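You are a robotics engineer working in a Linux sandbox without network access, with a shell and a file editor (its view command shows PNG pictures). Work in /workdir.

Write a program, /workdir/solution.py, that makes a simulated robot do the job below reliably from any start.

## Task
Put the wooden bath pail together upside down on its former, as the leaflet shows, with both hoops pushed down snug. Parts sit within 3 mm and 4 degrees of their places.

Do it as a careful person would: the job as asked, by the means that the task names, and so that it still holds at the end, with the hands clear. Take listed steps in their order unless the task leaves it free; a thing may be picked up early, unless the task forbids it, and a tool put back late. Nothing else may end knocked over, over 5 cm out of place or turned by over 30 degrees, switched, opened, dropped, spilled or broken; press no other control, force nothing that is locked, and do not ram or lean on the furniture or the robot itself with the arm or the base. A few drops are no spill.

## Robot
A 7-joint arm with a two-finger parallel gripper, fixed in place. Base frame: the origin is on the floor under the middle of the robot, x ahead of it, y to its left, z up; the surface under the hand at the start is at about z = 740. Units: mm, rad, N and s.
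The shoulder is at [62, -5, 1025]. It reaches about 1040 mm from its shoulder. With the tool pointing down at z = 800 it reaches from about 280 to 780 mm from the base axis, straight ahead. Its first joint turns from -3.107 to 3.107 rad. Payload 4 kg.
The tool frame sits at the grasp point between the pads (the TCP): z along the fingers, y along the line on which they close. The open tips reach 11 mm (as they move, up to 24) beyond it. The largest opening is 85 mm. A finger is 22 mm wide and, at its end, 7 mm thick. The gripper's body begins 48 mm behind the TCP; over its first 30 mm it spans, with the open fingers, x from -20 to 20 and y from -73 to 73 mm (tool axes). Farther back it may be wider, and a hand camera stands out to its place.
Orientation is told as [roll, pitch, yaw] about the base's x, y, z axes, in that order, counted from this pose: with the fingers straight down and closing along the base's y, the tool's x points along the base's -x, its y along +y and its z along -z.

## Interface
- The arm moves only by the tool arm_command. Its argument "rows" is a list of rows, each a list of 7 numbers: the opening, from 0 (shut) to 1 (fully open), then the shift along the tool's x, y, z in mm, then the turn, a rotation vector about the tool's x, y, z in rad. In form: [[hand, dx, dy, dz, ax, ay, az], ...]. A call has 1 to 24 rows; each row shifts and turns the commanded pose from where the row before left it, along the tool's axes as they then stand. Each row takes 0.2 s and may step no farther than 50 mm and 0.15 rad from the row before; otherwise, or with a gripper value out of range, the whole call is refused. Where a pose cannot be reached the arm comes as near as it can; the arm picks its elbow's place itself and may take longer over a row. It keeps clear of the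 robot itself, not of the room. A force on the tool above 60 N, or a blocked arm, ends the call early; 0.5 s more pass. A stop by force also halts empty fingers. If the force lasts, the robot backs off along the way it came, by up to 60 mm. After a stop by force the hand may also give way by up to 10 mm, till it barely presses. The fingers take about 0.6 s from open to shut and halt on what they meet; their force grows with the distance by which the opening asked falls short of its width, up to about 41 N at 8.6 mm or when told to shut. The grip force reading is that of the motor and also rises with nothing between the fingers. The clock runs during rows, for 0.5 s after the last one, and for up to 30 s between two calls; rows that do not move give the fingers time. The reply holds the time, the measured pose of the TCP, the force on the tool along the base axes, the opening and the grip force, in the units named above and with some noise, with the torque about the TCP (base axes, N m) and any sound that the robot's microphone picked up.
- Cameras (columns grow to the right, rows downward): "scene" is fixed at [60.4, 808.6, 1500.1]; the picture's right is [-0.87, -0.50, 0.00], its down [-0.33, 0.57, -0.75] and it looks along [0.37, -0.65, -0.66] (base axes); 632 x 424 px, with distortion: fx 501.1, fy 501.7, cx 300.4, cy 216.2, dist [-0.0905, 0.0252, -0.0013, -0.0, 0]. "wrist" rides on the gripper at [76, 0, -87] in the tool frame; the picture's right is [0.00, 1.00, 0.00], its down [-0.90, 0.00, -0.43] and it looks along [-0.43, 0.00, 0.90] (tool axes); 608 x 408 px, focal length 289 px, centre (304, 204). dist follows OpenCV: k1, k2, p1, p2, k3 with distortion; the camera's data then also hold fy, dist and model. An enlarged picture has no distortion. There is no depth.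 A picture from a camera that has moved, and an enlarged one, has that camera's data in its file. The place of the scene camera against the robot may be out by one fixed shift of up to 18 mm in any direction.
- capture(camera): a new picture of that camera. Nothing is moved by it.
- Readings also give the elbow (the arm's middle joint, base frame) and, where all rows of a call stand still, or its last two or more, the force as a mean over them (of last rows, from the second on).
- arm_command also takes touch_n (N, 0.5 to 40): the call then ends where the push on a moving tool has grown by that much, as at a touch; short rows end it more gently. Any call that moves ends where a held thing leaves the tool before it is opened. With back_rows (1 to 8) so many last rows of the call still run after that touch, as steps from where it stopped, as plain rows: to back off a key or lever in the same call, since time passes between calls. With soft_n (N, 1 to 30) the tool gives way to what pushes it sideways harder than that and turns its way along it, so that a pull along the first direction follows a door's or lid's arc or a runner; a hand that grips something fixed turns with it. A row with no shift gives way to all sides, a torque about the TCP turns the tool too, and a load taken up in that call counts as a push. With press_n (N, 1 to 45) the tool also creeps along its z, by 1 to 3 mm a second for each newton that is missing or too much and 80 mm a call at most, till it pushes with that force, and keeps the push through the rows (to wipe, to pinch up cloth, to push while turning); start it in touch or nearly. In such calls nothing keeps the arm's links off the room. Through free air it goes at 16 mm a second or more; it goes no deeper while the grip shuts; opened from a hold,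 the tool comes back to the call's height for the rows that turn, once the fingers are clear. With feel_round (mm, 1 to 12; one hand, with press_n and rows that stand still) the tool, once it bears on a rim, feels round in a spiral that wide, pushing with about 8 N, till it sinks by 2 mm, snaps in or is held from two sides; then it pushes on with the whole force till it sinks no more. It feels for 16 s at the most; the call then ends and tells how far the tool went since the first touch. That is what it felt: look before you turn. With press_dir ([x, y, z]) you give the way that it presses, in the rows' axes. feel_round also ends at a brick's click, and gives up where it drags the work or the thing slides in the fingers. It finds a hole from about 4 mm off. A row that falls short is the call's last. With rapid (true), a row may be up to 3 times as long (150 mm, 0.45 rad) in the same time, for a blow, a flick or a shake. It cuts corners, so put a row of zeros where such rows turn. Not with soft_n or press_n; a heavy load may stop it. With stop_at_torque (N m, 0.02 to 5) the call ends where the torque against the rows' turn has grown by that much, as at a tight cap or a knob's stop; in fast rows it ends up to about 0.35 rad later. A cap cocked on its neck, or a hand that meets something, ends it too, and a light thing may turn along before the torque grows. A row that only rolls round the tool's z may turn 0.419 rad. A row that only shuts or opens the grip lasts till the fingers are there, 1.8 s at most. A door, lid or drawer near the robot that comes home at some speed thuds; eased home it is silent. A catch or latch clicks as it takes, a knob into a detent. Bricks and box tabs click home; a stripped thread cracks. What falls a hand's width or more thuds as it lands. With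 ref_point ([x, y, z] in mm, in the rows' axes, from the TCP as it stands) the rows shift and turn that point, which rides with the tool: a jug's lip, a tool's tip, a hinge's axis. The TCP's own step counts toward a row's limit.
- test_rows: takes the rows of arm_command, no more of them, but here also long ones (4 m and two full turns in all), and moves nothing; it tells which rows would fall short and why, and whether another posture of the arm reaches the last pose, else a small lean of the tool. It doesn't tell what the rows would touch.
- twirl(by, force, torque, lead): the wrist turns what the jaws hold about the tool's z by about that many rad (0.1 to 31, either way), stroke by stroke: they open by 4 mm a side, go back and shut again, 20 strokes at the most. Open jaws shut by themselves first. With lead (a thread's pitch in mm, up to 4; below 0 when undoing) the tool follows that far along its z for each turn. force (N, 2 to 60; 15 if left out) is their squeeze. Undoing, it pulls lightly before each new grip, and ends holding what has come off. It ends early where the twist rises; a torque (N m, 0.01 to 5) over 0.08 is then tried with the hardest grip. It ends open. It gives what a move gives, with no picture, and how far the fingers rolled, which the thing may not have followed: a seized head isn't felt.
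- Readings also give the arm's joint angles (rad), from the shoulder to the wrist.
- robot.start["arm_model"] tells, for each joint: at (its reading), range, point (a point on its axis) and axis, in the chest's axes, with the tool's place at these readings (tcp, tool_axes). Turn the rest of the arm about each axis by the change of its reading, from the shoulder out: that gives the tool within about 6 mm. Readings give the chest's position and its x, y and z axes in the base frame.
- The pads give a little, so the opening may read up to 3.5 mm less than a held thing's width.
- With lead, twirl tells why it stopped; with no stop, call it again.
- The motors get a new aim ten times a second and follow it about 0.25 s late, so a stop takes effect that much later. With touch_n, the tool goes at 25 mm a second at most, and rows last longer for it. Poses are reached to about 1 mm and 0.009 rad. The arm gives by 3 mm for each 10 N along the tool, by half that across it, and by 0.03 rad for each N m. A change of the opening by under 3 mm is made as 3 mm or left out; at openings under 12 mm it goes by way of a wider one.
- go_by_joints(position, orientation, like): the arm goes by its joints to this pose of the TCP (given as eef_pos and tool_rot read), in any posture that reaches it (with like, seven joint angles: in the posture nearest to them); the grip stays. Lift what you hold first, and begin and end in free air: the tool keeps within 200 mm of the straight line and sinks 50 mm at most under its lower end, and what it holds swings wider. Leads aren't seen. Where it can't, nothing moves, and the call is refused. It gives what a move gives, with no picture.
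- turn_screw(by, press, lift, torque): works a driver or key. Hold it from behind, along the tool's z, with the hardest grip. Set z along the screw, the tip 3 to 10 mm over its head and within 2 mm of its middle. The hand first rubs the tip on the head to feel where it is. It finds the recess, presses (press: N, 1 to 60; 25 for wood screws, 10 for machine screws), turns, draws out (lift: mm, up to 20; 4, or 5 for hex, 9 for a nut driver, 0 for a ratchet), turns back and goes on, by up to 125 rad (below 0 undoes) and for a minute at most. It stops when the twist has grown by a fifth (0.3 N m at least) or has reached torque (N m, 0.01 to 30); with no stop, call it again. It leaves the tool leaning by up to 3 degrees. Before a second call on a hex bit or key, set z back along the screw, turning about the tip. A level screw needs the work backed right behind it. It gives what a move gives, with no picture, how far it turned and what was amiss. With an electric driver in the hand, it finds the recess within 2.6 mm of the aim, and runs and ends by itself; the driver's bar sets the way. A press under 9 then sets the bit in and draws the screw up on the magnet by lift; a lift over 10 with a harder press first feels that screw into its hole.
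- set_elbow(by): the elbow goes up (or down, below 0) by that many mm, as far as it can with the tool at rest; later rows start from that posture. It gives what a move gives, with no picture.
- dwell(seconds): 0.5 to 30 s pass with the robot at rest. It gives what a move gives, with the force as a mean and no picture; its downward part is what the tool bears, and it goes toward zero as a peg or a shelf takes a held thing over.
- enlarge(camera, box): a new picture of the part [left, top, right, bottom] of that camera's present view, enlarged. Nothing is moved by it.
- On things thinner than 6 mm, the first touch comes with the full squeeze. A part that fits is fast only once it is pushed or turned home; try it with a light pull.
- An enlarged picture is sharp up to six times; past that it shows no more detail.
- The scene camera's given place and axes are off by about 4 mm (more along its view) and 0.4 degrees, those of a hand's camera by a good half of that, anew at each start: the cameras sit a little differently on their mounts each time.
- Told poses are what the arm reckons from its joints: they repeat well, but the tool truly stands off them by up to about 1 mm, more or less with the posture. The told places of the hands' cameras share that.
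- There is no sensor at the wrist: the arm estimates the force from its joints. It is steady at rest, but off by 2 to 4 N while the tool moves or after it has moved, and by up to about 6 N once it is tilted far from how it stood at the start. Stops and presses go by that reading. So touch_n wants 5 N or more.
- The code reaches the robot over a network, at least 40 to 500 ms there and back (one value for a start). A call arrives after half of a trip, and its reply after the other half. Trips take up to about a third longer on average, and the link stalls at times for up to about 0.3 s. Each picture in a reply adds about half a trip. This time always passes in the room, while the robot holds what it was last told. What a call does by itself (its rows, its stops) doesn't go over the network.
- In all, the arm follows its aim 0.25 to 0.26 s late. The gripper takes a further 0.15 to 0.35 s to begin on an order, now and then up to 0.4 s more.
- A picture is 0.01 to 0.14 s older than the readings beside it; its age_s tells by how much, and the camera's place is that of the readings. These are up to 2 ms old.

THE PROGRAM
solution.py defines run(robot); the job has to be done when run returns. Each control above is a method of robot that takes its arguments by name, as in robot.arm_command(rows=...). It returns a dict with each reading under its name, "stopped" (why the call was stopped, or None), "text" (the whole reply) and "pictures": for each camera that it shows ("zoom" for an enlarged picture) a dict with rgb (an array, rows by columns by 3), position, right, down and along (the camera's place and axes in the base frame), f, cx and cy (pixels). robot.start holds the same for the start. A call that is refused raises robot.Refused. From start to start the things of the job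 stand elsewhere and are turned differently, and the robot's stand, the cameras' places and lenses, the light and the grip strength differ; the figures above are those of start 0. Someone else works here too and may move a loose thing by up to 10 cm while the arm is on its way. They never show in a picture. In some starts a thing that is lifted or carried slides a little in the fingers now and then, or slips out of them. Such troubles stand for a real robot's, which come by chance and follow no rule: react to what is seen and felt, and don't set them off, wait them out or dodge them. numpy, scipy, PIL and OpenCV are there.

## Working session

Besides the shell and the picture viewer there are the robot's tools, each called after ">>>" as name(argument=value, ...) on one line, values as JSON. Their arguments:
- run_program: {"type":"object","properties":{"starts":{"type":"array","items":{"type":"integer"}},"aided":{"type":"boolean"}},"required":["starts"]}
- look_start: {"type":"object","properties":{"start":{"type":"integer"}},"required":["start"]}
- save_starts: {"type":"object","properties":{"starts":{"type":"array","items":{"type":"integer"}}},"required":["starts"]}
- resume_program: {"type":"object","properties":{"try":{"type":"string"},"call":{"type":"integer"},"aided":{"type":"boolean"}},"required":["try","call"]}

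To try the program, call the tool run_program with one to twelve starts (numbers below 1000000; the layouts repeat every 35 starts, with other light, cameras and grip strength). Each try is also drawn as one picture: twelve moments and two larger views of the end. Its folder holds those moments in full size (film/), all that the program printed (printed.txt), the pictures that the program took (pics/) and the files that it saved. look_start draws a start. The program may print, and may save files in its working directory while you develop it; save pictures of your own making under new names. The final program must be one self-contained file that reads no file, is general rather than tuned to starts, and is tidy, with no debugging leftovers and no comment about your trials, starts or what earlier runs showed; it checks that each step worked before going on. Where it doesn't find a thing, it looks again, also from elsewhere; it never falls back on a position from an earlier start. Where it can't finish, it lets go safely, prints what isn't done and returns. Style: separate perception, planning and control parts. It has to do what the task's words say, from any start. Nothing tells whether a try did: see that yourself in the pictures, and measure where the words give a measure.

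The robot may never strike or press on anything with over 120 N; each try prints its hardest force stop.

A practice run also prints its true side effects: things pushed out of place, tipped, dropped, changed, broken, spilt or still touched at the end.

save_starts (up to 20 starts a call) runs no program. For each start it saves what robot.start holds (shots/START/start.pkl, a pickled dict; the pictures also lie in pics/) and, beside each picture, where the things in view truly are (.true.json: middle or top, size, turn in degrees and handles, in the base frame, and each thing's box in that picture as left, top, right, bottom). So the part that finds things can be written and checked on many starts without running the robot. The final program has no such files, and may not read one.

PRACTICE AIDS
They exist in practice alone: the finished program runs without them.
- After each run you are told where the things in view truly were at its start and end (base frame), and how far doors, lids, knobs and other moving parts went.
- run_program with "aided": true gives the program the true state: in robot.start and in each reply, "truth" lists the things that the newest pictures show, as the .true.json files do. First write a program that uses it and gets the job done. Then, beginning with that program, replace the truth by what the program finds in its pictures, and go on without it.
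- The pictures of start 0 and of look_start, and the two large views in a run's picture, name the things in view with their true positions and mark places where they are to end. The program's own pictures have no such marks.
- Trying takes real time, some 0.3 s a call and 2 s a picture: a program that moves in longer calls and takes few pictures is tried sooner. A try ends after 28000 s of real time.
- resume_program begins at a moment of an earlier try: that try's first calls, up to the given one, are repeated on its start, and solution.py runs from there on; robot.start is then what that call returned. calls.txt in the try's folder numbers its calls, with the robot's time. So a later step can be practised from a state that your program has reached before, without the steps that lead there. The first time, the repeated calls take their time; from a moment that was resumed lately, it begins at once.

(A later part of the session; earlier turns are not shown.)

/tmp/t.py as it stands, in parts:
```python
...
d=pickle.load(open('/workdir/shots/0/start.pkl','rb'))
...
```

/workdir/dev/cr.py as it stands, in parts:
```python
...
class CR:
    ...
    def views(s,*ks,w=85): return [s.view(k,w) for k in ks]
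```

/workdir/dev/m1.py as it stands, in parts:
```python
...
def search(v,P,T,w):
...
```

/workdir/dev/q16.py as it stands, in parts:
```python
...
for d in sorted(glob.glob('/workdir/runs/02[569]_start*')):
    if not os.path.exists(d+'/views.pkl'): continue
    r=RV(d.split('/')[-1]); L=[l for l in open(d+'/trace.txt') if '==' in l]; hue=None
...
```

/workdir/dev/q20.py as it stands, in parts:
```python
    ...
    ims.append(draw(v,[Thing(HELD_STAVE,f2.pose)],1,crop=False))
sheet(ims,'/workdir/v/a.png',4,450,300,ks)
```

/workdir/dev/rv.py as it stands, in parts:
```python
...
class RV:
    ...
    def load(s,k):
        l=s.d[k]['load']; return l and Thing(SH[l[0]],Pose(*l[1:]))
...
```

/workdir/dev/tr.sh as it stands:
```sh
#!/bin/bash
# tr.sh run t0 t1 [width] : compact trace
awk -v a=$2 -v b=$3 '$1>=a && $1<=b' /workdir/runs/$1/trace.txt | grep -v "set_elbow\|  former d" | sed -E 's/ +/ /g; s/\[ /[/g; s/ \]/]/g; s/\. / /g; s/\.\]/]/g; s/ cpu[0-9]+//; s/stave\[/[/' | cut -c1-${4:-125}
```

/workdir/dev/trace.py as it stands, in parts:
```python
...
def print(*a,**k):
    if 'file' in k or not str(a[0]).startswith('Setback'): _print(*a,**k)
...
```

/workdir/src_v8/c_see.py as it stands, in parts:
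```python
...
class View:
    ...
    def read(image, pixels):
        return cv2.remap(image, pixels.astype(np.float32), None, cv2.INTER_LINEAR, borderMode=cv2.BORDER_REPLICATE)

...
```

```bash
cd /workdir; for s in 1012 1013 1014 1015 1016 1017 1018 1019 1020 1021 1022 1023; do echo "--- $s"; grep "SETBACK\|left the tool" runs/037_start$s/trace.txt | sed -E 's/ +/ /g; s/arm_command stopped in//; s/the held thing left the tool; the commanded pose is/LEFT/' | cut -c1-130; done; cat dev/drops.py | head -40
```

```text
--- 1012
--- 1013
237 STOP 137  row 19: LEFT [558.3, 81.9, 1000.5] [-0.8, 2.6, 0.1] 0.0
241 SETBACK the stave slipped out of the fingers
311 STOP 179  row 5: LEFT [388.9, 381.5, 887.9] [0.4, 0.5, -1.6] 0.0
312 SETBACK the stave slipped out of the fingers
389 STOP 222  row 5: LEFT [499.7, 283.7, 1001.7] [-1.0, 1.4, 1.2] 0.0
391 SETBACK the stave slipped out of the fingers
455 STOP 251  row 19: LEFT [428.9, 384.5, 896.8] [-1.2, -0.3, -0.6] 40.8
459 SETBACK the stave slipped out of the fingers
--- 1014
--- 1015
638 SETBACK something is in the way
--- 1016
581 STOP 310  row 9: LEFT [512.1, 367.0, 1004.8] [0.2, -1.3, 1.1] 0.0
583 SETBACK the stave slipped out of the fingers
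683 STOP 359  row 6: LEFT [438.5, 459.8, 899.1] [1.4, -1.1, -1.1] 0.0
685 SETBACK the stave slipped out of the fingers
789 STOP 415  row 11: LEFT [593.9, 335.3, 880.7] [2.0, 0.1, -1.5] 0.0
792 SETBACK the thin hoop slipped out of the fingers
963 SETBACK the broad hoop slipped out of the fingers
963 STOP 502  row 1: LEFT [658.7, -133.3, 924.8] [2.3, -0.3, -0.7] 0.0
--- 1017
399 STOP 238  row 14: LEFT [454.8, 43.1, 1018.8] [-0.1, 0.7, 0.2] 0.0
403 SETBACK the stave slipped out of the fingers
1047 SETBACK the stave is not where it was
1336 SETBACK a stave is not found
1632 SETBACK a stave is not found
1930 SETBACK a stave is not found
--- 1018
246 STOP 132  row 14: LEFT [545.3, 346.6, 999.3] [1.0, 1.7, -1.0] 0.0
250 SETBACK the stave slipped out of the fingers
365 STOP 202  row 5: LEFT [483.1, 472.7, 892.9] [0.1, 0.3, 0.2] 0.0
366 SETBACK the stave slipped out of the fingers
442 STOP 244  row 15: LEFT [474.4, 505.1, 994.2] [0.5, 0.1, -1.2] 0.0
445 SETBACK the stave slipped out of the fingers
942 STOP 436  row 6: LEFT [470.3, 362.7, 819.7] [2.0, -0.2, -0.4] 38.0
944 SETBACK the stave slipped out of the fingers
1090 STOP 490  row 4: LEFT [471.6, 139.1, 999.7] [1.7, 1.2, -0.2] 0.0
1092 SETBACK the stave slipped out of the fingers
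1538 STOP 638  row 6: LEFT [536.6, 517.7, 810.2] [1.0, 0.9, -1.1] 49.6
1539 SETBACK the stave slipped out of the fingers
1992 SETBACK a stave is not found
2333 SETBACK a stave is not found
2716 SETBACK a stave is not found
--- 1019
--- 1020
--- 1021
--- 1022
--- 1023
197 STOP 98  row 7: LEFT [442.3, 288.2, 899.4] [0.2, 1.0, 1.0] 0.0
199 SETBACK the stave slipped out of the fingers
275 STOP 140  row 8: LEFT [431.9, 351.0, 941.0] [-0.2, 1.4, -2.4] 0.0
277 SETBACK the stave slipped out of the fingers
601 STOP 253  row 19: LEFT [617.6, 200.7, 1002.2] [-0.1, 1.2, -1.5] 0.0
606 SETBACK the stave slipped out of the fingers
810 SETBACK something is in the way
899 STOP 400  row 6: LEFT [492.1, 417.8, 899.2] [0.4, -1.4, -1.8] 0.0
900 SETBACK the stave slipped out of the fingers
1264 SETBACK the jaws missed the stave
1584 SETBACK a stave is not found
1697 SETBACK the jaws missed the stave
2005 SETBACK a stave is not found
2332 SETBACK a stave is not found
2683 SETBACK a stave is not found

# ---- development only: let go of loads on purpose, to practise the recoveries
_CH={STAVE:0.0,THIN_HOOP:0.0,BROAD_HOOP:0.0,BOTTOM:1.0}; _SALT=2; _CAP=330; _ROWS={BOTTOM:(3,16)}; _MOST={BOTTOM:1}
_D=dict(load=None,rows=None,rng=None,n={})
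def _cmd(s,rows,**kw):
    h=_J[0].hand; send=_Robot.__getattr__(s,'arm_command')
    if _D['rng'] is None: _D['rng']=np.random.default_rng([_SALT,int(abs(s.start['pictures']['wrist']['rgb'][::7,::7].sum()))])
    if h.load is not _D['load']:
        sh=h.load and h.load.thing.shape
        _D['load']=h.load; _D['rows']=int(_D['rng'].uniform(*_ROWS.get(sh,(2,30)))) if h.load and _D['rng'].random()<_CH[sh] and _D['n'].get(sh,0)<_MOST.get(sh,99) else None
    if _D['rows'] is None or not h.load or kw: return send(rows=rows,**kw)
    k=_D['rows']
    if k>=len(rows): _D['rows']-=len(rows); return send(rows=rows)
    sh=h.load.thing.shape; _D['n'][sh]=_D['n'].get(sh,0)+1
    o=min((h.load.width+(40 if sh is BOTTOM else 9))/85,1)
    r=rows[:k]+[[o,*x[1:]] for x in (rows[k:k+3]*(sh is not BOTTOM)+[[0]*7]*3)[:3]]
    if sh is BOTTOM: r+=[[o,0,0,-30,0,0,0]]
    if len(r)>24: send(rows=r[:20]); r=r[20:]
    r=dict(send(rows=r)); r['stopped']='the held thing left the tool'; _log('  DROP',sh.name,r['eef_pos'],round(h.world.front())); _D['rows']=None
    return r
_Robot.arm_command=_cmd
_ns=Job.next_step
Job.next_step=lambda j:('time',None) if j.arm.reading['t']>_CAP or (_CH[BOTTOM]==1 and j.world.one(BOTTOM) and j.world.radius(j.world.one(BOTTOM))<1.2) else _ns(j)
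```

```bash
cd /workdir && dev/tr.sh 037_start1017 375 470 135 | grep -v " ease\|put rack\|put hoop b" | head -30; echo; dev/tr.sh 037_start1023 180 345 135 | grep -v " ease\|put rack\|put hoop b" | head -50; cat dev/slips.py
```

```text
381 put [393.3 41.7 808] t1.0 s0.78 r78.4 y162
387 put [393.4 41.4 807.7] t0.2 s0.89 r78.3 y163
387 == move_stave call 231 pic 66
391 confirm [411.7 444.1 796] t0.4 s0.84 y-176 d [0.4 0.5 -0]
391 take open30 w9.3 cost0.3 z [-9 -1 -100] at [-4.3 0 64.4]
399 holding 9.2 9.2
399 == set_stave_down call 237 pic 67
399 STOP 238 arm_command stopped in row 14: the held thing left the tool; the commanded pose is [454.8, 43.1, 1018.8] [-0.1, 0.7, 0.2] 
403 SETBACK the stave slipped out of the fingers
403 == recover call 238 pic 67
404 == check_boards call 239 pic 67
404 == overview call 239 pic 67
417 == review call 247 pic 71
429 put [467 -61.9 807.7] t0.4 s0.84 r79.0 y-91
429 put [514.2 -47.2 807.8] t0.5 s0.86 r79.0 y-54
429 put [543.4 -7 807.4] t0.3 s0.79 r78.9 y-18
429 put [544.8 42.7 807] t1.6 s0.81 r80.8 y19
429 put [514 81.7 807.6] t0.5 s0.82 r79.2 y55
429 put [467.2 96.1 807.4] t0.3 s0.77 r79.0 y90
429 put [421.4 80.9 807.6] t0.2 s0.81 r79.1 y126
429 found [442.8 42.6 855.3] t94.7 s0.68 r35.9 y96 hollow
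429 == check_boards call 253 pic 74
429 == overview call 253 pic 74
459 == search_staves call 261 pic 78
459 == overview call 261 pic 78

180 put [533.7 17.6 808] t0.6 s0.85 r80.4 y-90
186 put [533.4 19.1 808.1] t0.2 s0.79 r78.9 y-91
186 == move_stave call 92 pic 31
191 confirm [432.1 288.2 796.5] t0.6 s0.88 y-177 d [0.7 0.2 -0]
191 take open30 w9.3 cost0.2 z [-9 -0 -100] at [-4.3 0 64.4]
197 STOP 98 arm_command stopped in row 7: the held thing left the tool; the commanded pose is [442.3, 288.2, 899.4] [0.2, 1.0, 1.0] 0.0
199 SETBACK the stave slipped out of the fingers
199 == recover call 98 pic 32
200 == check_boards call 99 pic 32
200 == overview call 99 pic 32
214 == review call 107 pic 36
226 put [424.4 413 796.2] t0.4 s0.96 y-177
226 put [427.6 351.2 796.3] t0.7 s0.87 y-177
226 put [487.9 353.7 796.1] t0.3 s0.97 y-177
226 found [433.1 295.9 796] t4.7 s0.93 y-177
226 == move_stave call 113 pic 39
232 confirm [488.1 354 796] t0.5 s0.97 y-177 d [0.2 0.3 -0]
232 take open30 w9.3 cost0.1 z [-9 -1 -100] at [-4.3 0 64.4]
242 holding 9.2 9.2
242 == set_stave_down call 119 pic 40
250 inhand [585.6 27.7 935.6] t0.6 s0.84 r87.7 y-54 d [0.1 -0 1.3] [0 0 -0.1]
259 put [580.3 33.9 808] t0.5 s0.84 r79.4 y-54
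265 put [580.3 35.5 807] t1.0 s0.71 r78.1 y-55
265 == move_stave call 134 pic 44
269 confirm [427.2 351.1 796.3] t0.7 s0.87 y-177 d [-0.4 -0.1 -0]
269 take open30 w9.3 cost0.1 z [-10 -1 -100] at [-4.3 0 64.4]
275 STOP 140 arm_command stopped in row 8: the held thing left the tool; the commanded pose is [431.9, 351.0, 941.0] [-0.2, 1.4, -2.4] 
277 SETBACK the stave slipped out of the fingers
277 == recover call 140 pic 45
278 == check_boards call 141 pic 45
278 == overview call 141 pic 45
292 == review call 149 pic 49
305 put [420.7 475.8 796.3] t0.4 s0.96 y-177
305 put [424.2 413.1 796.1] t0.5 s0.91 y-177
305 put [432.9 295.8 796] t4.5 s0.91 y-177
305 == search_staves call 155 pic 52
305 == overview call 155 pic 52
328 found [365.9 135.4 767.6] t89.6 s0.55 y-174 up
328 == review call 163 pic 56
import sys,glob,re,numpy as np
def vec(s): return np.array([float(x) for x in re.findall(r'-?\d+\.?\d*',s)])
for d in sorted(sum([glob.glob(f'/workdir/runs/{r}_*') for r in sys.argv[1:]],[]),key=lambda d:(int(d.split('start')[1]),d)):
    L=open(d+'/trace.txt').read().splitlines(); o=[]; n=0
    for l in L:
        if '  take ' in l: w=float(re.search(r' w([\d.]+)',l)[1]); t0=int(l.split()[0]); n+=1; k='E' if w>30 else 'F' if 9<w<9.5 else 'B' if w==10 else 'H'
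        if 'STOP' in l and 'left the tool' in l: o.append(f"#{n}{k}:OUT@{int(l.split()[0])}s+{int(l.split()[0])-t0},z{vec(l.split('pose is')[-1] if 'pose is' in l else l[-70:])[2]:.0f}")
        if 'inhand' in l and '|e' in l:
            e=vec(re.search(r'\|e\[(.*?)\]',l)[1]); dd=vec(l.split(' d ')[1])
            if k=='F' and (dd[2]+e[2]>3.2 or abs(dd[4])>2.5) or k=='E' and abs(dd[4])>3 or k in 'HB' and (abs(dd[4])>3 or np.abs(dd[:3]).max()>4): o.append(f"#{n}{k}:z{dd[2]+e[2]:.1f},x{dd[0]:.0f},r{dd[4]:.0f}")
    print(d.split('/')[-1],n,*o)
```

```bash
cd /workdir && for r in "1018 236 300" "1018 355 400" "1018 430 520" "1018 915 985" "1018 1075 1150" "1018 1520 1600"; do set -- $r; echo "--- $r"; dev/tr.sh 037_start$1 $2 $3 135 | grep "confirm\|take \|found\|STOP\|search\|inhand" | sed -E 's/arm_command stopped in//; s/the held thing left the tool; the commanded pose is/LEFT/' | head -8; done; grep -h "board" runs/037_start101[78]/trace.txt runs/037_start1023/trace.txt | grep "  board" | cut -c1-70
```

```text
--- 1018 236 300
242 confirm [478.4 346.6 797.9] t0.4 s0.66 y180 d [0.4 -0.7 -0]
242 take open30 w9.3 cost0.1 z [-10 -1 -100] at [-4.3 0 64.4]
246 STOP 132  row 14: LEFT [545.3, 346.6, 999.3] [1.0, 1.7, -1.0] 
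277 found [484.3 368.3 783.8] t111.0 s0.67 y8 hollow
286 confirm [418.5 347.2 797.1] t0.5 s0.74 y-180 d [-0.2 0.3 -0]
286 take open30 w9.3 cost0.2 z [-9 0 -100] at [-4.3 0 64.4]
--- 1018 355 400
360 confirm [478.3 472.3 797.8] t0.3 s0.69 y180 d [-0.1 -0.4 -0]
360 take open30 w9.3 cost0.1 z [-9 -0 -100] at [-4.3 0 64.4]
365 STOP 202  row 5: LEFT [483.1, 472.7, 892.9] [0.1, 0.3, 0.2] 0.
395 found [480 459.4 796.5] t4.4 s0.73 y-180
--- 1018 430 520
437 confirm [418.8 535.9 797] t0.3 s0.72 y-180 d [-0.2 0 -0]
437 take open30 w9.3 cost0.2 z [-8 1 -100] at [-4.3 0 64.4]
442 STOP 244  row 15: LEFT [474.4, 505.1, 994.2] [0.5, 0.1, -1.2] 
477 == search_staves call 260 pic 85
500 found [367.6 210.1 780.2] t90.0 s0.54 y-6
--- 1018 915 985
937 confirm [483.7 368.7 783.1] t111.6 s0.79 y8 hollow d [-0.3 -0 -0.1]
937 take open63 w52.0 cost2.3 z [55 18 -82] at [-16.1 -0 9.8]
942 STOP 436  row 6: LEFT [470.3, 362.7, 819.7] [2.0, -0.2, -0.4] 
971 found [498.2 364.4 780] t79.8 s0.62 y169 hollow
--- 1018 1075 1150
1077 confirm [496.6 472.5 796.8] t0.2 s0.78 y-0 d [0.7 0.1 -0]
1077 take open30 w9.3 cost0.2 z [9 -0 -100] at [-4.3 0 64.4]
1090 STOP 490  row 4: LEFT [471.6, 139.1, 999.7] [1.7, 1.2, -0.2] 
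1119 == search_staves call 505 pic 174
1146 found [369.7 317.9 777.1] t108.6 s0.50 y4 hollow
1146 found [364 -247 762.8] t89.8 s0.41 y175 up
--- 1018 1520 1600
1533 confirm [546 509.7 752.3] t94.8 s0.61 y-29 hollow d [0.1 0.5 -0]
1533 take open63 w52.0 cost3.7 z [24 -16 -96] at [-18.8 0 10.4]
1538 STOP 638  row 6: LEFT [536.6, 517.7, 810.2] [1.0, 0.9, -1.1] 
1568 found [547.5 508.3 752.3] t94.9 s0.58 y-19 hollow
32   board former[468.2  17.2 758. ] t0.0 s0.74
32   board rack[555.2 326.5 746. ] t0.0 s0.43
32   board hoop board[ 566.7 -271.3  746. ] t0.0 s0.47
72   board former[551.5 112.6 758. ] t0.0 s0.62
72   board rack[555.3 409.4 746. ] t0.0 s0.33
72   board hoop board[ 557.7 -189.   746. ] t0.0 s0.47
41   board former[533.8  98.3 758. ] t0.0 s0.70
41   board rack[560.4 420.9 746. ] t0.0 s0.43
41   board hoop board[ 553.4 -165.2  746. ] t0.0 s0.53
```

```bash
cd /workdir && cat > dev/vs.py <<'E'
import sys,glob,pickle,cv2,numpy as np
# vs.py cols w run:k,k,k run:k ...
cols=int(sys.argv[1]); w=int(sys.argv[2]); h=w*2//3; ims=[]
for a in sys.argv[3:]:
    r,ks=a.split(':'); d=pickle.load(open(sorted(glob.glob(f'/workdir/runs/*{r}'))[-1]+'/views.pkl','rb'))
    for k in eval(f'[{ks}]'):
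        im=cv2.resize(cv2.imdecode(d[k]['rgb'],1)[:,:,::-1],(w,h),interpolation=cv2.INTER_AREA)
        cv2.putText(im,f'{r} {k}',(3,14),0,0.45,(0,0,0),3); cv2.putText(im,f'{r} {k}',(3,14),0,0.45,(0,255,255),1); ims.append(im)
S=np.zeros((h*((len(ims)+cols-1)//cols),w*cols,3),np.uint8)
for i,im in enumerate(ims): S[h*(i//cols):h*(i//cols+1),w*(i%cols):w*(i%cols+1)]=im
cv2.imwrite('/workdir/v/a.png',S)
E
python3 dev/vs.py 4 400 1017:65,71,72,73 1023:44,49,50,51
```

```text
(no output)
```

View /workdir/v/a.png

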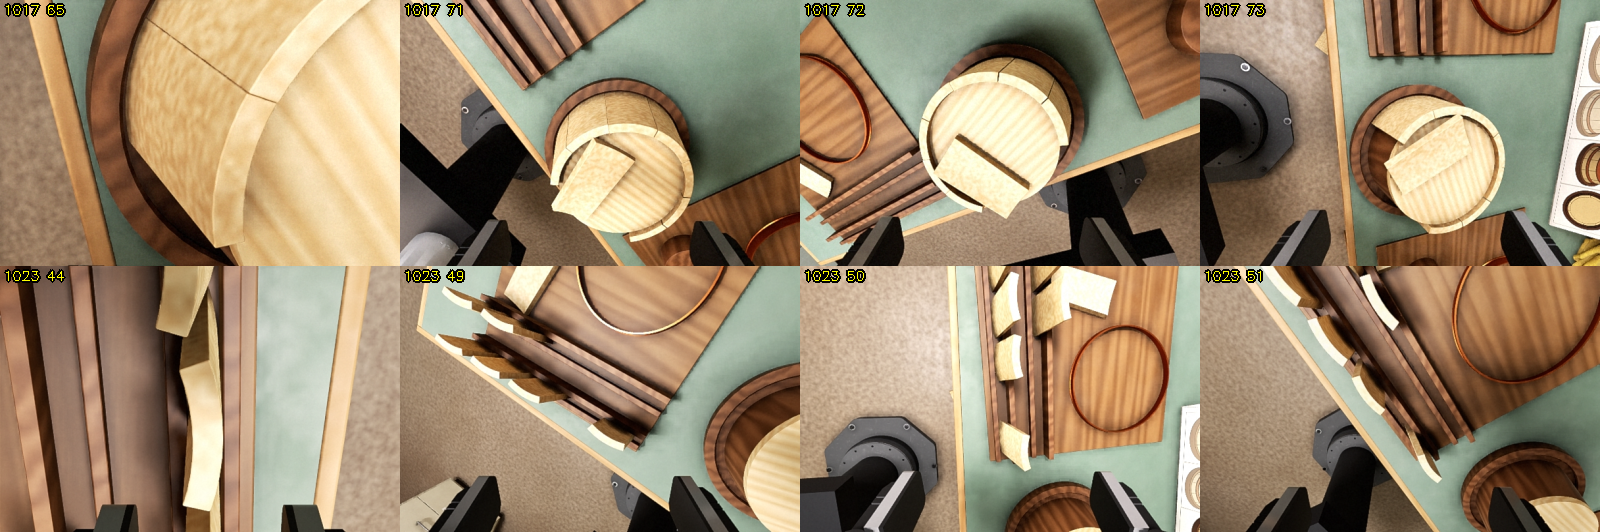

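```bash
cd /workdir && cat > dev/sl2.py <<'E'
import sys,glob,re,numpy as np,os
def vec(s): return np.array([float(x) for x in re.findall(r'-?\d+\.?\d*',s)])
rows=[]; carries=0
for d in sorted(glob.glob('/workdir/runs/0[23]*_start*')):
    if not os.path.exists(d+'/trace.txt') or int(d.split('/')[-1][:3])<int(sys.argv[1]): continue
    L=open(d+'/trace.txt').read().splitlines(); front=None; F=None
    for i,l in enumerate(L):
        if '  board rack' in l: front=vec(l.split('rack')[1])[0]-165
        if '  board former' in l: F=vec(l.split('former')[1])[:2]
        if ' confirm ' in l: src=vec(l.split('[')[1])[:3]
        if '  take ' in l: w=float(re.search(r' w([\d.]+)',l)[1]); k='E' if w>30 else 'F' if 9<w<9.5 else 'B' if w==10 else 'H'
        art='DROP' in l
        if (('STOP' in l and 'left the tool' in l) or art) and front and k in 'FE':
            p=vec(re.search(r'\[(.*?)\]',l)[1]); land=None; far=False
            for m in L[i+1:]:
                if 'move_stave' in m or 'not found' in m: break
                if 'search_staves' in m: far=True
                if ' found ' in m and float(re.search(r' s([\d.]+)',m)[1])>0.58:
                    q=vec(m.split('[')[1])[:3]
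                    if land is None or np.linalg.norm(q-p)<np.linalg.norm(land-p): land=q
            rows.append((d.split('/')[-1].replace('start',''),'art' if art else 'real',k,round(src[0]-front),round(p[0]-front),round(np.linalg.norm(p[:2]-F)),round(p[2]-860),None if land is None else (land-p)[:2].round().astype(int).tolist(),None if land is None else int(land[2]),'S' if far else ''))
for r in sorted(rows,key=lambda r:(r[2],r[6])):
    if r[2]=='F': print(*r)
print(len(rows))
E
python3 dev/sl2.py 22 | awk '{printf "%s | ", $0; if (NR%2==0) print ""}' | sed 's/real/r/g; s/art/a/g; s/ F / /g; s/, /,/g'
```

```text
025_109 r 60 70 222 15 None None  | 029_213 r 28 112 83 26 [0,-2] 811  | 
026_161 r 26 31 388 28 [-6,6] 795 S | 037_1013 r 26 31 389 28 [-4,-11] 796  | 
037_1018 r 88 93 367 33 [-3,-13] 796  | 026_149 r 80 84 439 36 [-5,-10] 796  | 
025_129 a 30 91 249 38 [-2,5] 779  | 025_107 a 84 89 368 39 [-3,0] 796  | 
025_109 r 88 102 314 39 [-9,65] 782 S | 025_117 a 27 51 370 39 [-13,23] 808  | 
025_136 a 28 133 330 39 [-65,17] 794 S | 025_139 a 105 98 370 39 [14,-64] 773  | 
029_231 r 25 50 382 39 [-24,12] 796  | 037_1016 r 89 98 305 39 [-7,3] 796  | 
037_1023 r 37 47 211 39 [-9,8] 796  | 037_1023 r 90 97 322 39 [-10,-1] 796  | 
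025_119 a 29 33 329 40 [-2,-1] 796  | 026_149 r 87 95 355 40 [-9,-1] 796  | 
026_149 r 103 98 377 40 [41,7] 768  | 023_15 r 22 27 396 42 [-6,6] 796  | 
023_5 r 46 42 460 42 [3,6] 795  | 029_243 r 101 94 444 42 [-21,70] 762  | 
029_219 r 37 184 83 45 [64,-24] 757  | 026_161 r 96 104 189 50 [-37,-91] 747  | 
029_231 r 95 172 83 53 [-12,-60] 761  | 023_29 r 45 38 343 55 [1,-15] 792  | 
023_15 r 97 261 82 57 [87,34] 746  | 025_136 a 91 126 394 57 [60,7] 752  | 
026_149 r 20 25 446 58 [-2,18] 795  | 025_106 a 29 155 296 59 [31,-14] 760  | 
022_19 r 24 30 403 61 [-6,6] 795  | 025_113 a 161 172 379 65 [-34,4] 795  | 
025_136 r 28 129 84 77 [30,-86] 751  | 025_109 r 30 34 399 80 [25,-58] 781  | 
025_129 a 28 110 308 80 [72,-873] 782 S | 037_1023 r 32 36 272 81 None None S | 
022_5 r 46 41 343 82 None None S | 023_22 r 91 95 184 92 [-59,-10] 794  | 
023_15 r 30 35 336 98 [4,11] 782  | 022_5 r 28 33 345 99 None None S | 
024_17 r 28 32 403 99 [305,276] 752 S | 024_30 r 31 37 420 105 [-58,-453] 771 S | 
025_109 a 67 64 305 115 [-6,148] 768  | 025_122 a 88 134 442 119 [76,0] 759  | 
037_1018 r 29 84 400 134 None None S | 025_111 a 22 134 85 139 [2,-66] 761  | 
025_136 a 28 153 245 139 [50,-92] 760  | 026_30 r 82 147 206 139 [27,-68] 761  | 
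037_1018 r 88 155 234 139 [-61,22] 783  | 022_5 r 88 256 85 140 [68,68] 746 S | 
023_17 r 28 181 85 140 None None S | 025_109 a 84 150 184 140 [75,5] 761  | 
025_109 a 89 125 84 140 [-135,26] 746  | 025_111 a 26 161 180 140 [-20,60] 796  | 
025_113 a 88 135 290 140 [33,-29] 795 S | 025_122 a 88 134 316 140 [48,-8] 760  | 
025_122 a 28 169 279 140 [90,81] 761  | 025_129 a 90 197 116 140 [-28,106] 758  | 
025_139 a 88 148 84 140 [1,3] 811  | 025_139 a 88 185 158 140 [-50,94] 751  | 
025_139 a 88 136 365 140 [15,-92] 761  | 026_161 r 107 150 119 140 [-59,-31] 758  | 
029_213 r 88 202 146 140 [62,35] 761  | 029_243 r 28 143 233 140 [-30,46] 781  | 
037_1013 r 88 200 111 140 [85,76] 750  | 037_1018 r 106 81 84 140 None None S | 
025_107 a 36 154 127 141 [-15,90] 754  | 025_111 a 82 135 84 141 [-51,323] 797 S | 
025_136 a 88 146 30 141 [99,174] 758  | 025_129 a 86 157 324 142 [-109,78] 770  | 
025_136 a 91 48 84 142 [1,-8] 810  | 037_1013 r 26 141 281 142 [-43,27] 781  | 
037_1023 r 29 222 132 142 [38,68] 753  | 025_107 a 93 163 101 143 [-42,63] 761  | 
025_107 a 106 137 271 144 [5,27] 769  | 025_113 a 82 209 198 145 [62,-57] 746  | 
025_117 a 28 170 211 145 [34,-9] 751  | 037_1016 r 105 171 204 145 [-18,-12] 761  | 
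025_139 a 106 170 146 147 [121,-22] 749  | 025_129 a 92 159 166 148 [53,63] 761  | 
025_117 a 29 165 160 149 [49,142] 760  | 025_111 a 112 152 296 154 None None  | 
037_1017 r 21 65 29 159 [-12,0] 855 S | 025_119 a 12 176 184 161 [52,74] 760  | 
139 | 
```

```bash
cd /workdir && python3 - <<'E'
import glob,re,numpy as np
def vec(s): return np.array([float(x) for x in re.findall(r'-?\d+\.?\d*',s)])
n=0;S=[]
for f in sorted(glob.glob('runs/0[23]*/trace.txt')):
    n+=1; bad=[]; rk=[]
    for l in open(f):
        if '  former d' in l:
            v=vec(l.split('former d')[1]); S.append(v[2])
            if np.hypot(*v[:2])>3 or v[2]<0.3: bad.append((l.split()[0],v.tolist()))
        if 'put rack' in l: rk.append(vec(l.split('rack')[1])[:2])
        if 'bottom slipped' in l and 'DROP' not in open(f).read(): print(f,'BOTTOM',l.strip())
    if bad: print(f[5:-10],bad[:2])
    if rk and np.ptp(rk,axis=0).max()>8: print(f[5:-10],'rack',np.ptp(rk,axis=0))
print(n,np.percentile(S,[1,10,50]))
E
grep -h "not where it was" runs/0[23]*/trace.txt | cut -d' ' -f2- | sort | uniq -c; cat src/a_base.py | sed -n 1,110p; cat dev/t14.py
```

```text
021_start1 [('763', [0.8, 1.2, 0.28]), ('781', [0.6, 1.9, 0.27])]
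022_start1 [('794', [0.3, -0.5, 0.27])]
023_start15 [('937', [-0.2, 1.6, 0.2])]
024_start23 [('671', [-0.5, 2.0, 0.27])]
025_start109 rack [23.6  6.1]
025_start111 rack [16.1  2.8]
026_start149 [('1168', [0.1, 0.3, 0.25])]
026_start169 [('1410', [-0.1, 0.1, 0.28])]
110 [0.32 0.47 0.65]
     12   SETBACK the stave is not where it was
"""Puts the wooden bath pail together upside down on its former.

The order is the leaflet's: the bottom goes on the former, ten staves go round it one beside
the other, then the thin hoop and the broad hoop are laid over them and pushed down.
Staves that lie about are first stood up in the rack. Units are mm, rad, N and s.
"""
from contextlib import suppress
from dataclasses import dataclass
from functools import cached_property, lru_cache, partial
from itertools import combinations, islice, product

import cv2
import numpy as np
from scipy.ndimage import gaussian_filter1d
from scipy.spatial.transform import Rotation

# =============================================================================================
# Geometry
# =============================================================================================

X, Y, Z = np.eye(3)
deg = np.radians


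def unit(v):
    v = np.asarray(v, float)
    return v / np.maximum(np.linalg.norm(v, axis=-1, keepdims=True), 1e-12)


def rot(vector):
    return Rotation.from_rotvec(vector).as_matrix()


def rotvec(matrix):
    return Rotation.from_matrix(matrix).as_rotvec()


def heading(angle):
    """Level unit vectors at these angles from the base's x."""
    angle = np.asarray(angle, float)
    return np.stack([np.cos(angle), np.sin(angle), np.zeros_like(angle)], -1)


def bearing(v):
    return np.arctan2(v[..., 1], v[..., 0])


def wrap(angle):
    return (angle + np.pi) % (2 * np.pi) - np.pi


def angle_between(a, b):
    return np.arccos(np.clip(np.sum(unit(a) * unit(b), -1), -1, 1))


class Pose:
    """A rigid placement: origin p and axes R (columns)."""

    def __init__(self, p=(0, 0, 0), R=None):
        self.p = np.array(p, float)
        self.R = np.eye(3) if R is None else np.array(R, float)

    @staticmethod
    def from_axes(p, y, z):
        """The pose with this z axis, and its y axis as near to y as can be."""
        z = unit(z)
        x = unit(np.cross(y, z))
        return Pose(p, np.column_stack([x, np.cross(z, x), z]))

    def __matmul__(self, other):
        return Pose(self.R @ other.p + self.p, self.R @ other.R)

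    def inv(self):
        return Pose(-self.R.T @ self.p, self.R.T)

    def apply(self, points):
        return np.asarray(points, float) @ self.R.T + self.p

    def local(self, points):
        return (np.asarray(points, float) - self.p) @ self.R

    def shifted(self, v):
        return Pose(self.p + v, self.R)

    def turned(self, vector, about=None):
        about = self.p if about is None else np.asarray(about, float)
        turn = rot(vector)
        return Pose(about + turn @ (self.p - about), turn @ self.R)

    def towards(self, other, share):
        turn = rotvec(other.R @ self.R.T)
        return Pose(self.p + share * (other.p - self.p), rot(share * turn) @ self.R)

    def gap(self, other):
        """Distance and angle to the other pose."""
        return np.linalg.norm(other.p - self.p), np.linalg.norm(rotvec(other.R @ self.R.T))

    x = property(lambda self: self.R[:, 0])
    y = property(lambda self: self.R[:, 1])
    z = property(lambda self: self.R[:, 2])


def signed_distance(*gaps):
    """The distance from a body, given how far outside it a point lies in directions at right angles."""
    gaps = np.stack(gaps)
    return np.sqrt((np.maximum(gaps, 0) ** 2).sum(0)) + np.minimum(gaps.max(0), 0)


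class Solid:
    """A body into which place() maps the unit cube; faces lists the (axis, side) that bound it."""
exec(open('/workdir/dev/ds.py').read())
st=pickle.load(open('/workdir/shots/0/start.pkl','rb')); kin=Kinematics(st); q=np.array(st['joint angles'])
SH={x.name:x for x in (FORMER,RACK,TRAY,THIN_HOOP,BROAD_HOOP,BOTTOM,STAVE)}
def carry(w,P,g,shape,way):
    body=np.vstack([hand_points(round(g.width)),g.held.apply(shape.skin)]); t=time.time()
    L=P.first_free(lifting_ways(w,g.way.goal,g.held),body,w.obstacles(),6); t=time.time()-t
    start=L.poses[0] if L else g.way.goal
    up,over=kin.raised(start,body,CRUISE),kin.raised(way.poses[0],body,CRUISE)
    ends,_=kin.solve(np.array([up.p,over.p]),np.array([up.R,over.R]),np.array([g.way.joints,way.joints]))
    sw=kin.swing(up,over,*ends,body[::6],CRUISE); c=np.array([p.apply(g.held.p) for p in sw]); f=w.front()
    low=max(p.apply(g.held.apply(shape.skin))[:,2].min() for p in sw)
    return f"L{'-' if not L else round(L.goal.p[2]-g.way.goal.p[2])}:{c[0,0]-f:.0f}/{c[:,0].min()-f:.0f}/{c[-1,0]-f:.0f}^{low-740:.0f}"
for s in eval(sys.argv[1]):
    w=World(); w.things=[Thing(SH[n],Pose(p,R)) for n,p,R in pickle.load(open(f'/workdir/dev/w{s}.pkl','rb'))]; P=Planner(kin,w,lambda:q)
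    q=np.array(st['joint angles']); t=time.time(); b=w.one(BOTTOM); w.put(Thing(PEDESTAL,Pose(b.pose.p)))
    g=next(P.free_grips(bottom_grips(w,b),w.obstacles(b)),None); w.forget(b); q=g.way.joints
    o=[s,'B',carry(w,P,g,BOTTOM,P.first_free(bottom_ways(w,g.held),hand_points(22),w.obstacles(),0.3))]
    w.put(Thing(BOTTOM,w.on_former(0,0,80)))
    for k in range(24):
        if not w.loose(): break
        r=P.next_stave()
        if not r: o.append(f'STUCK{len(w.loose())}'); break
        x,g=r
        if isinstance(g,Way): d=g.goal.p-g.poses[2].p; w.put(x.at(x.pose.shifted(d)),x); o.append(f'drag{d[:2].round()}'); continue
        q=g.way.joints; w.forget(x); way=P.setting_down(g.held,g.opening,True); y=Thing(STAVE,way.goal@g.held); a=w.radius(y)<90
        q=way.joints; o.append(('s' if a else 'E')+carry(w,P,g,STAVE,way))
        y=w.put(y.at(y.pose.shifted(-Z*(w.height(y)-50 if a else 0.8))))
    print(*o,f'{time.time()-t:.0f}s',flush=True)
```

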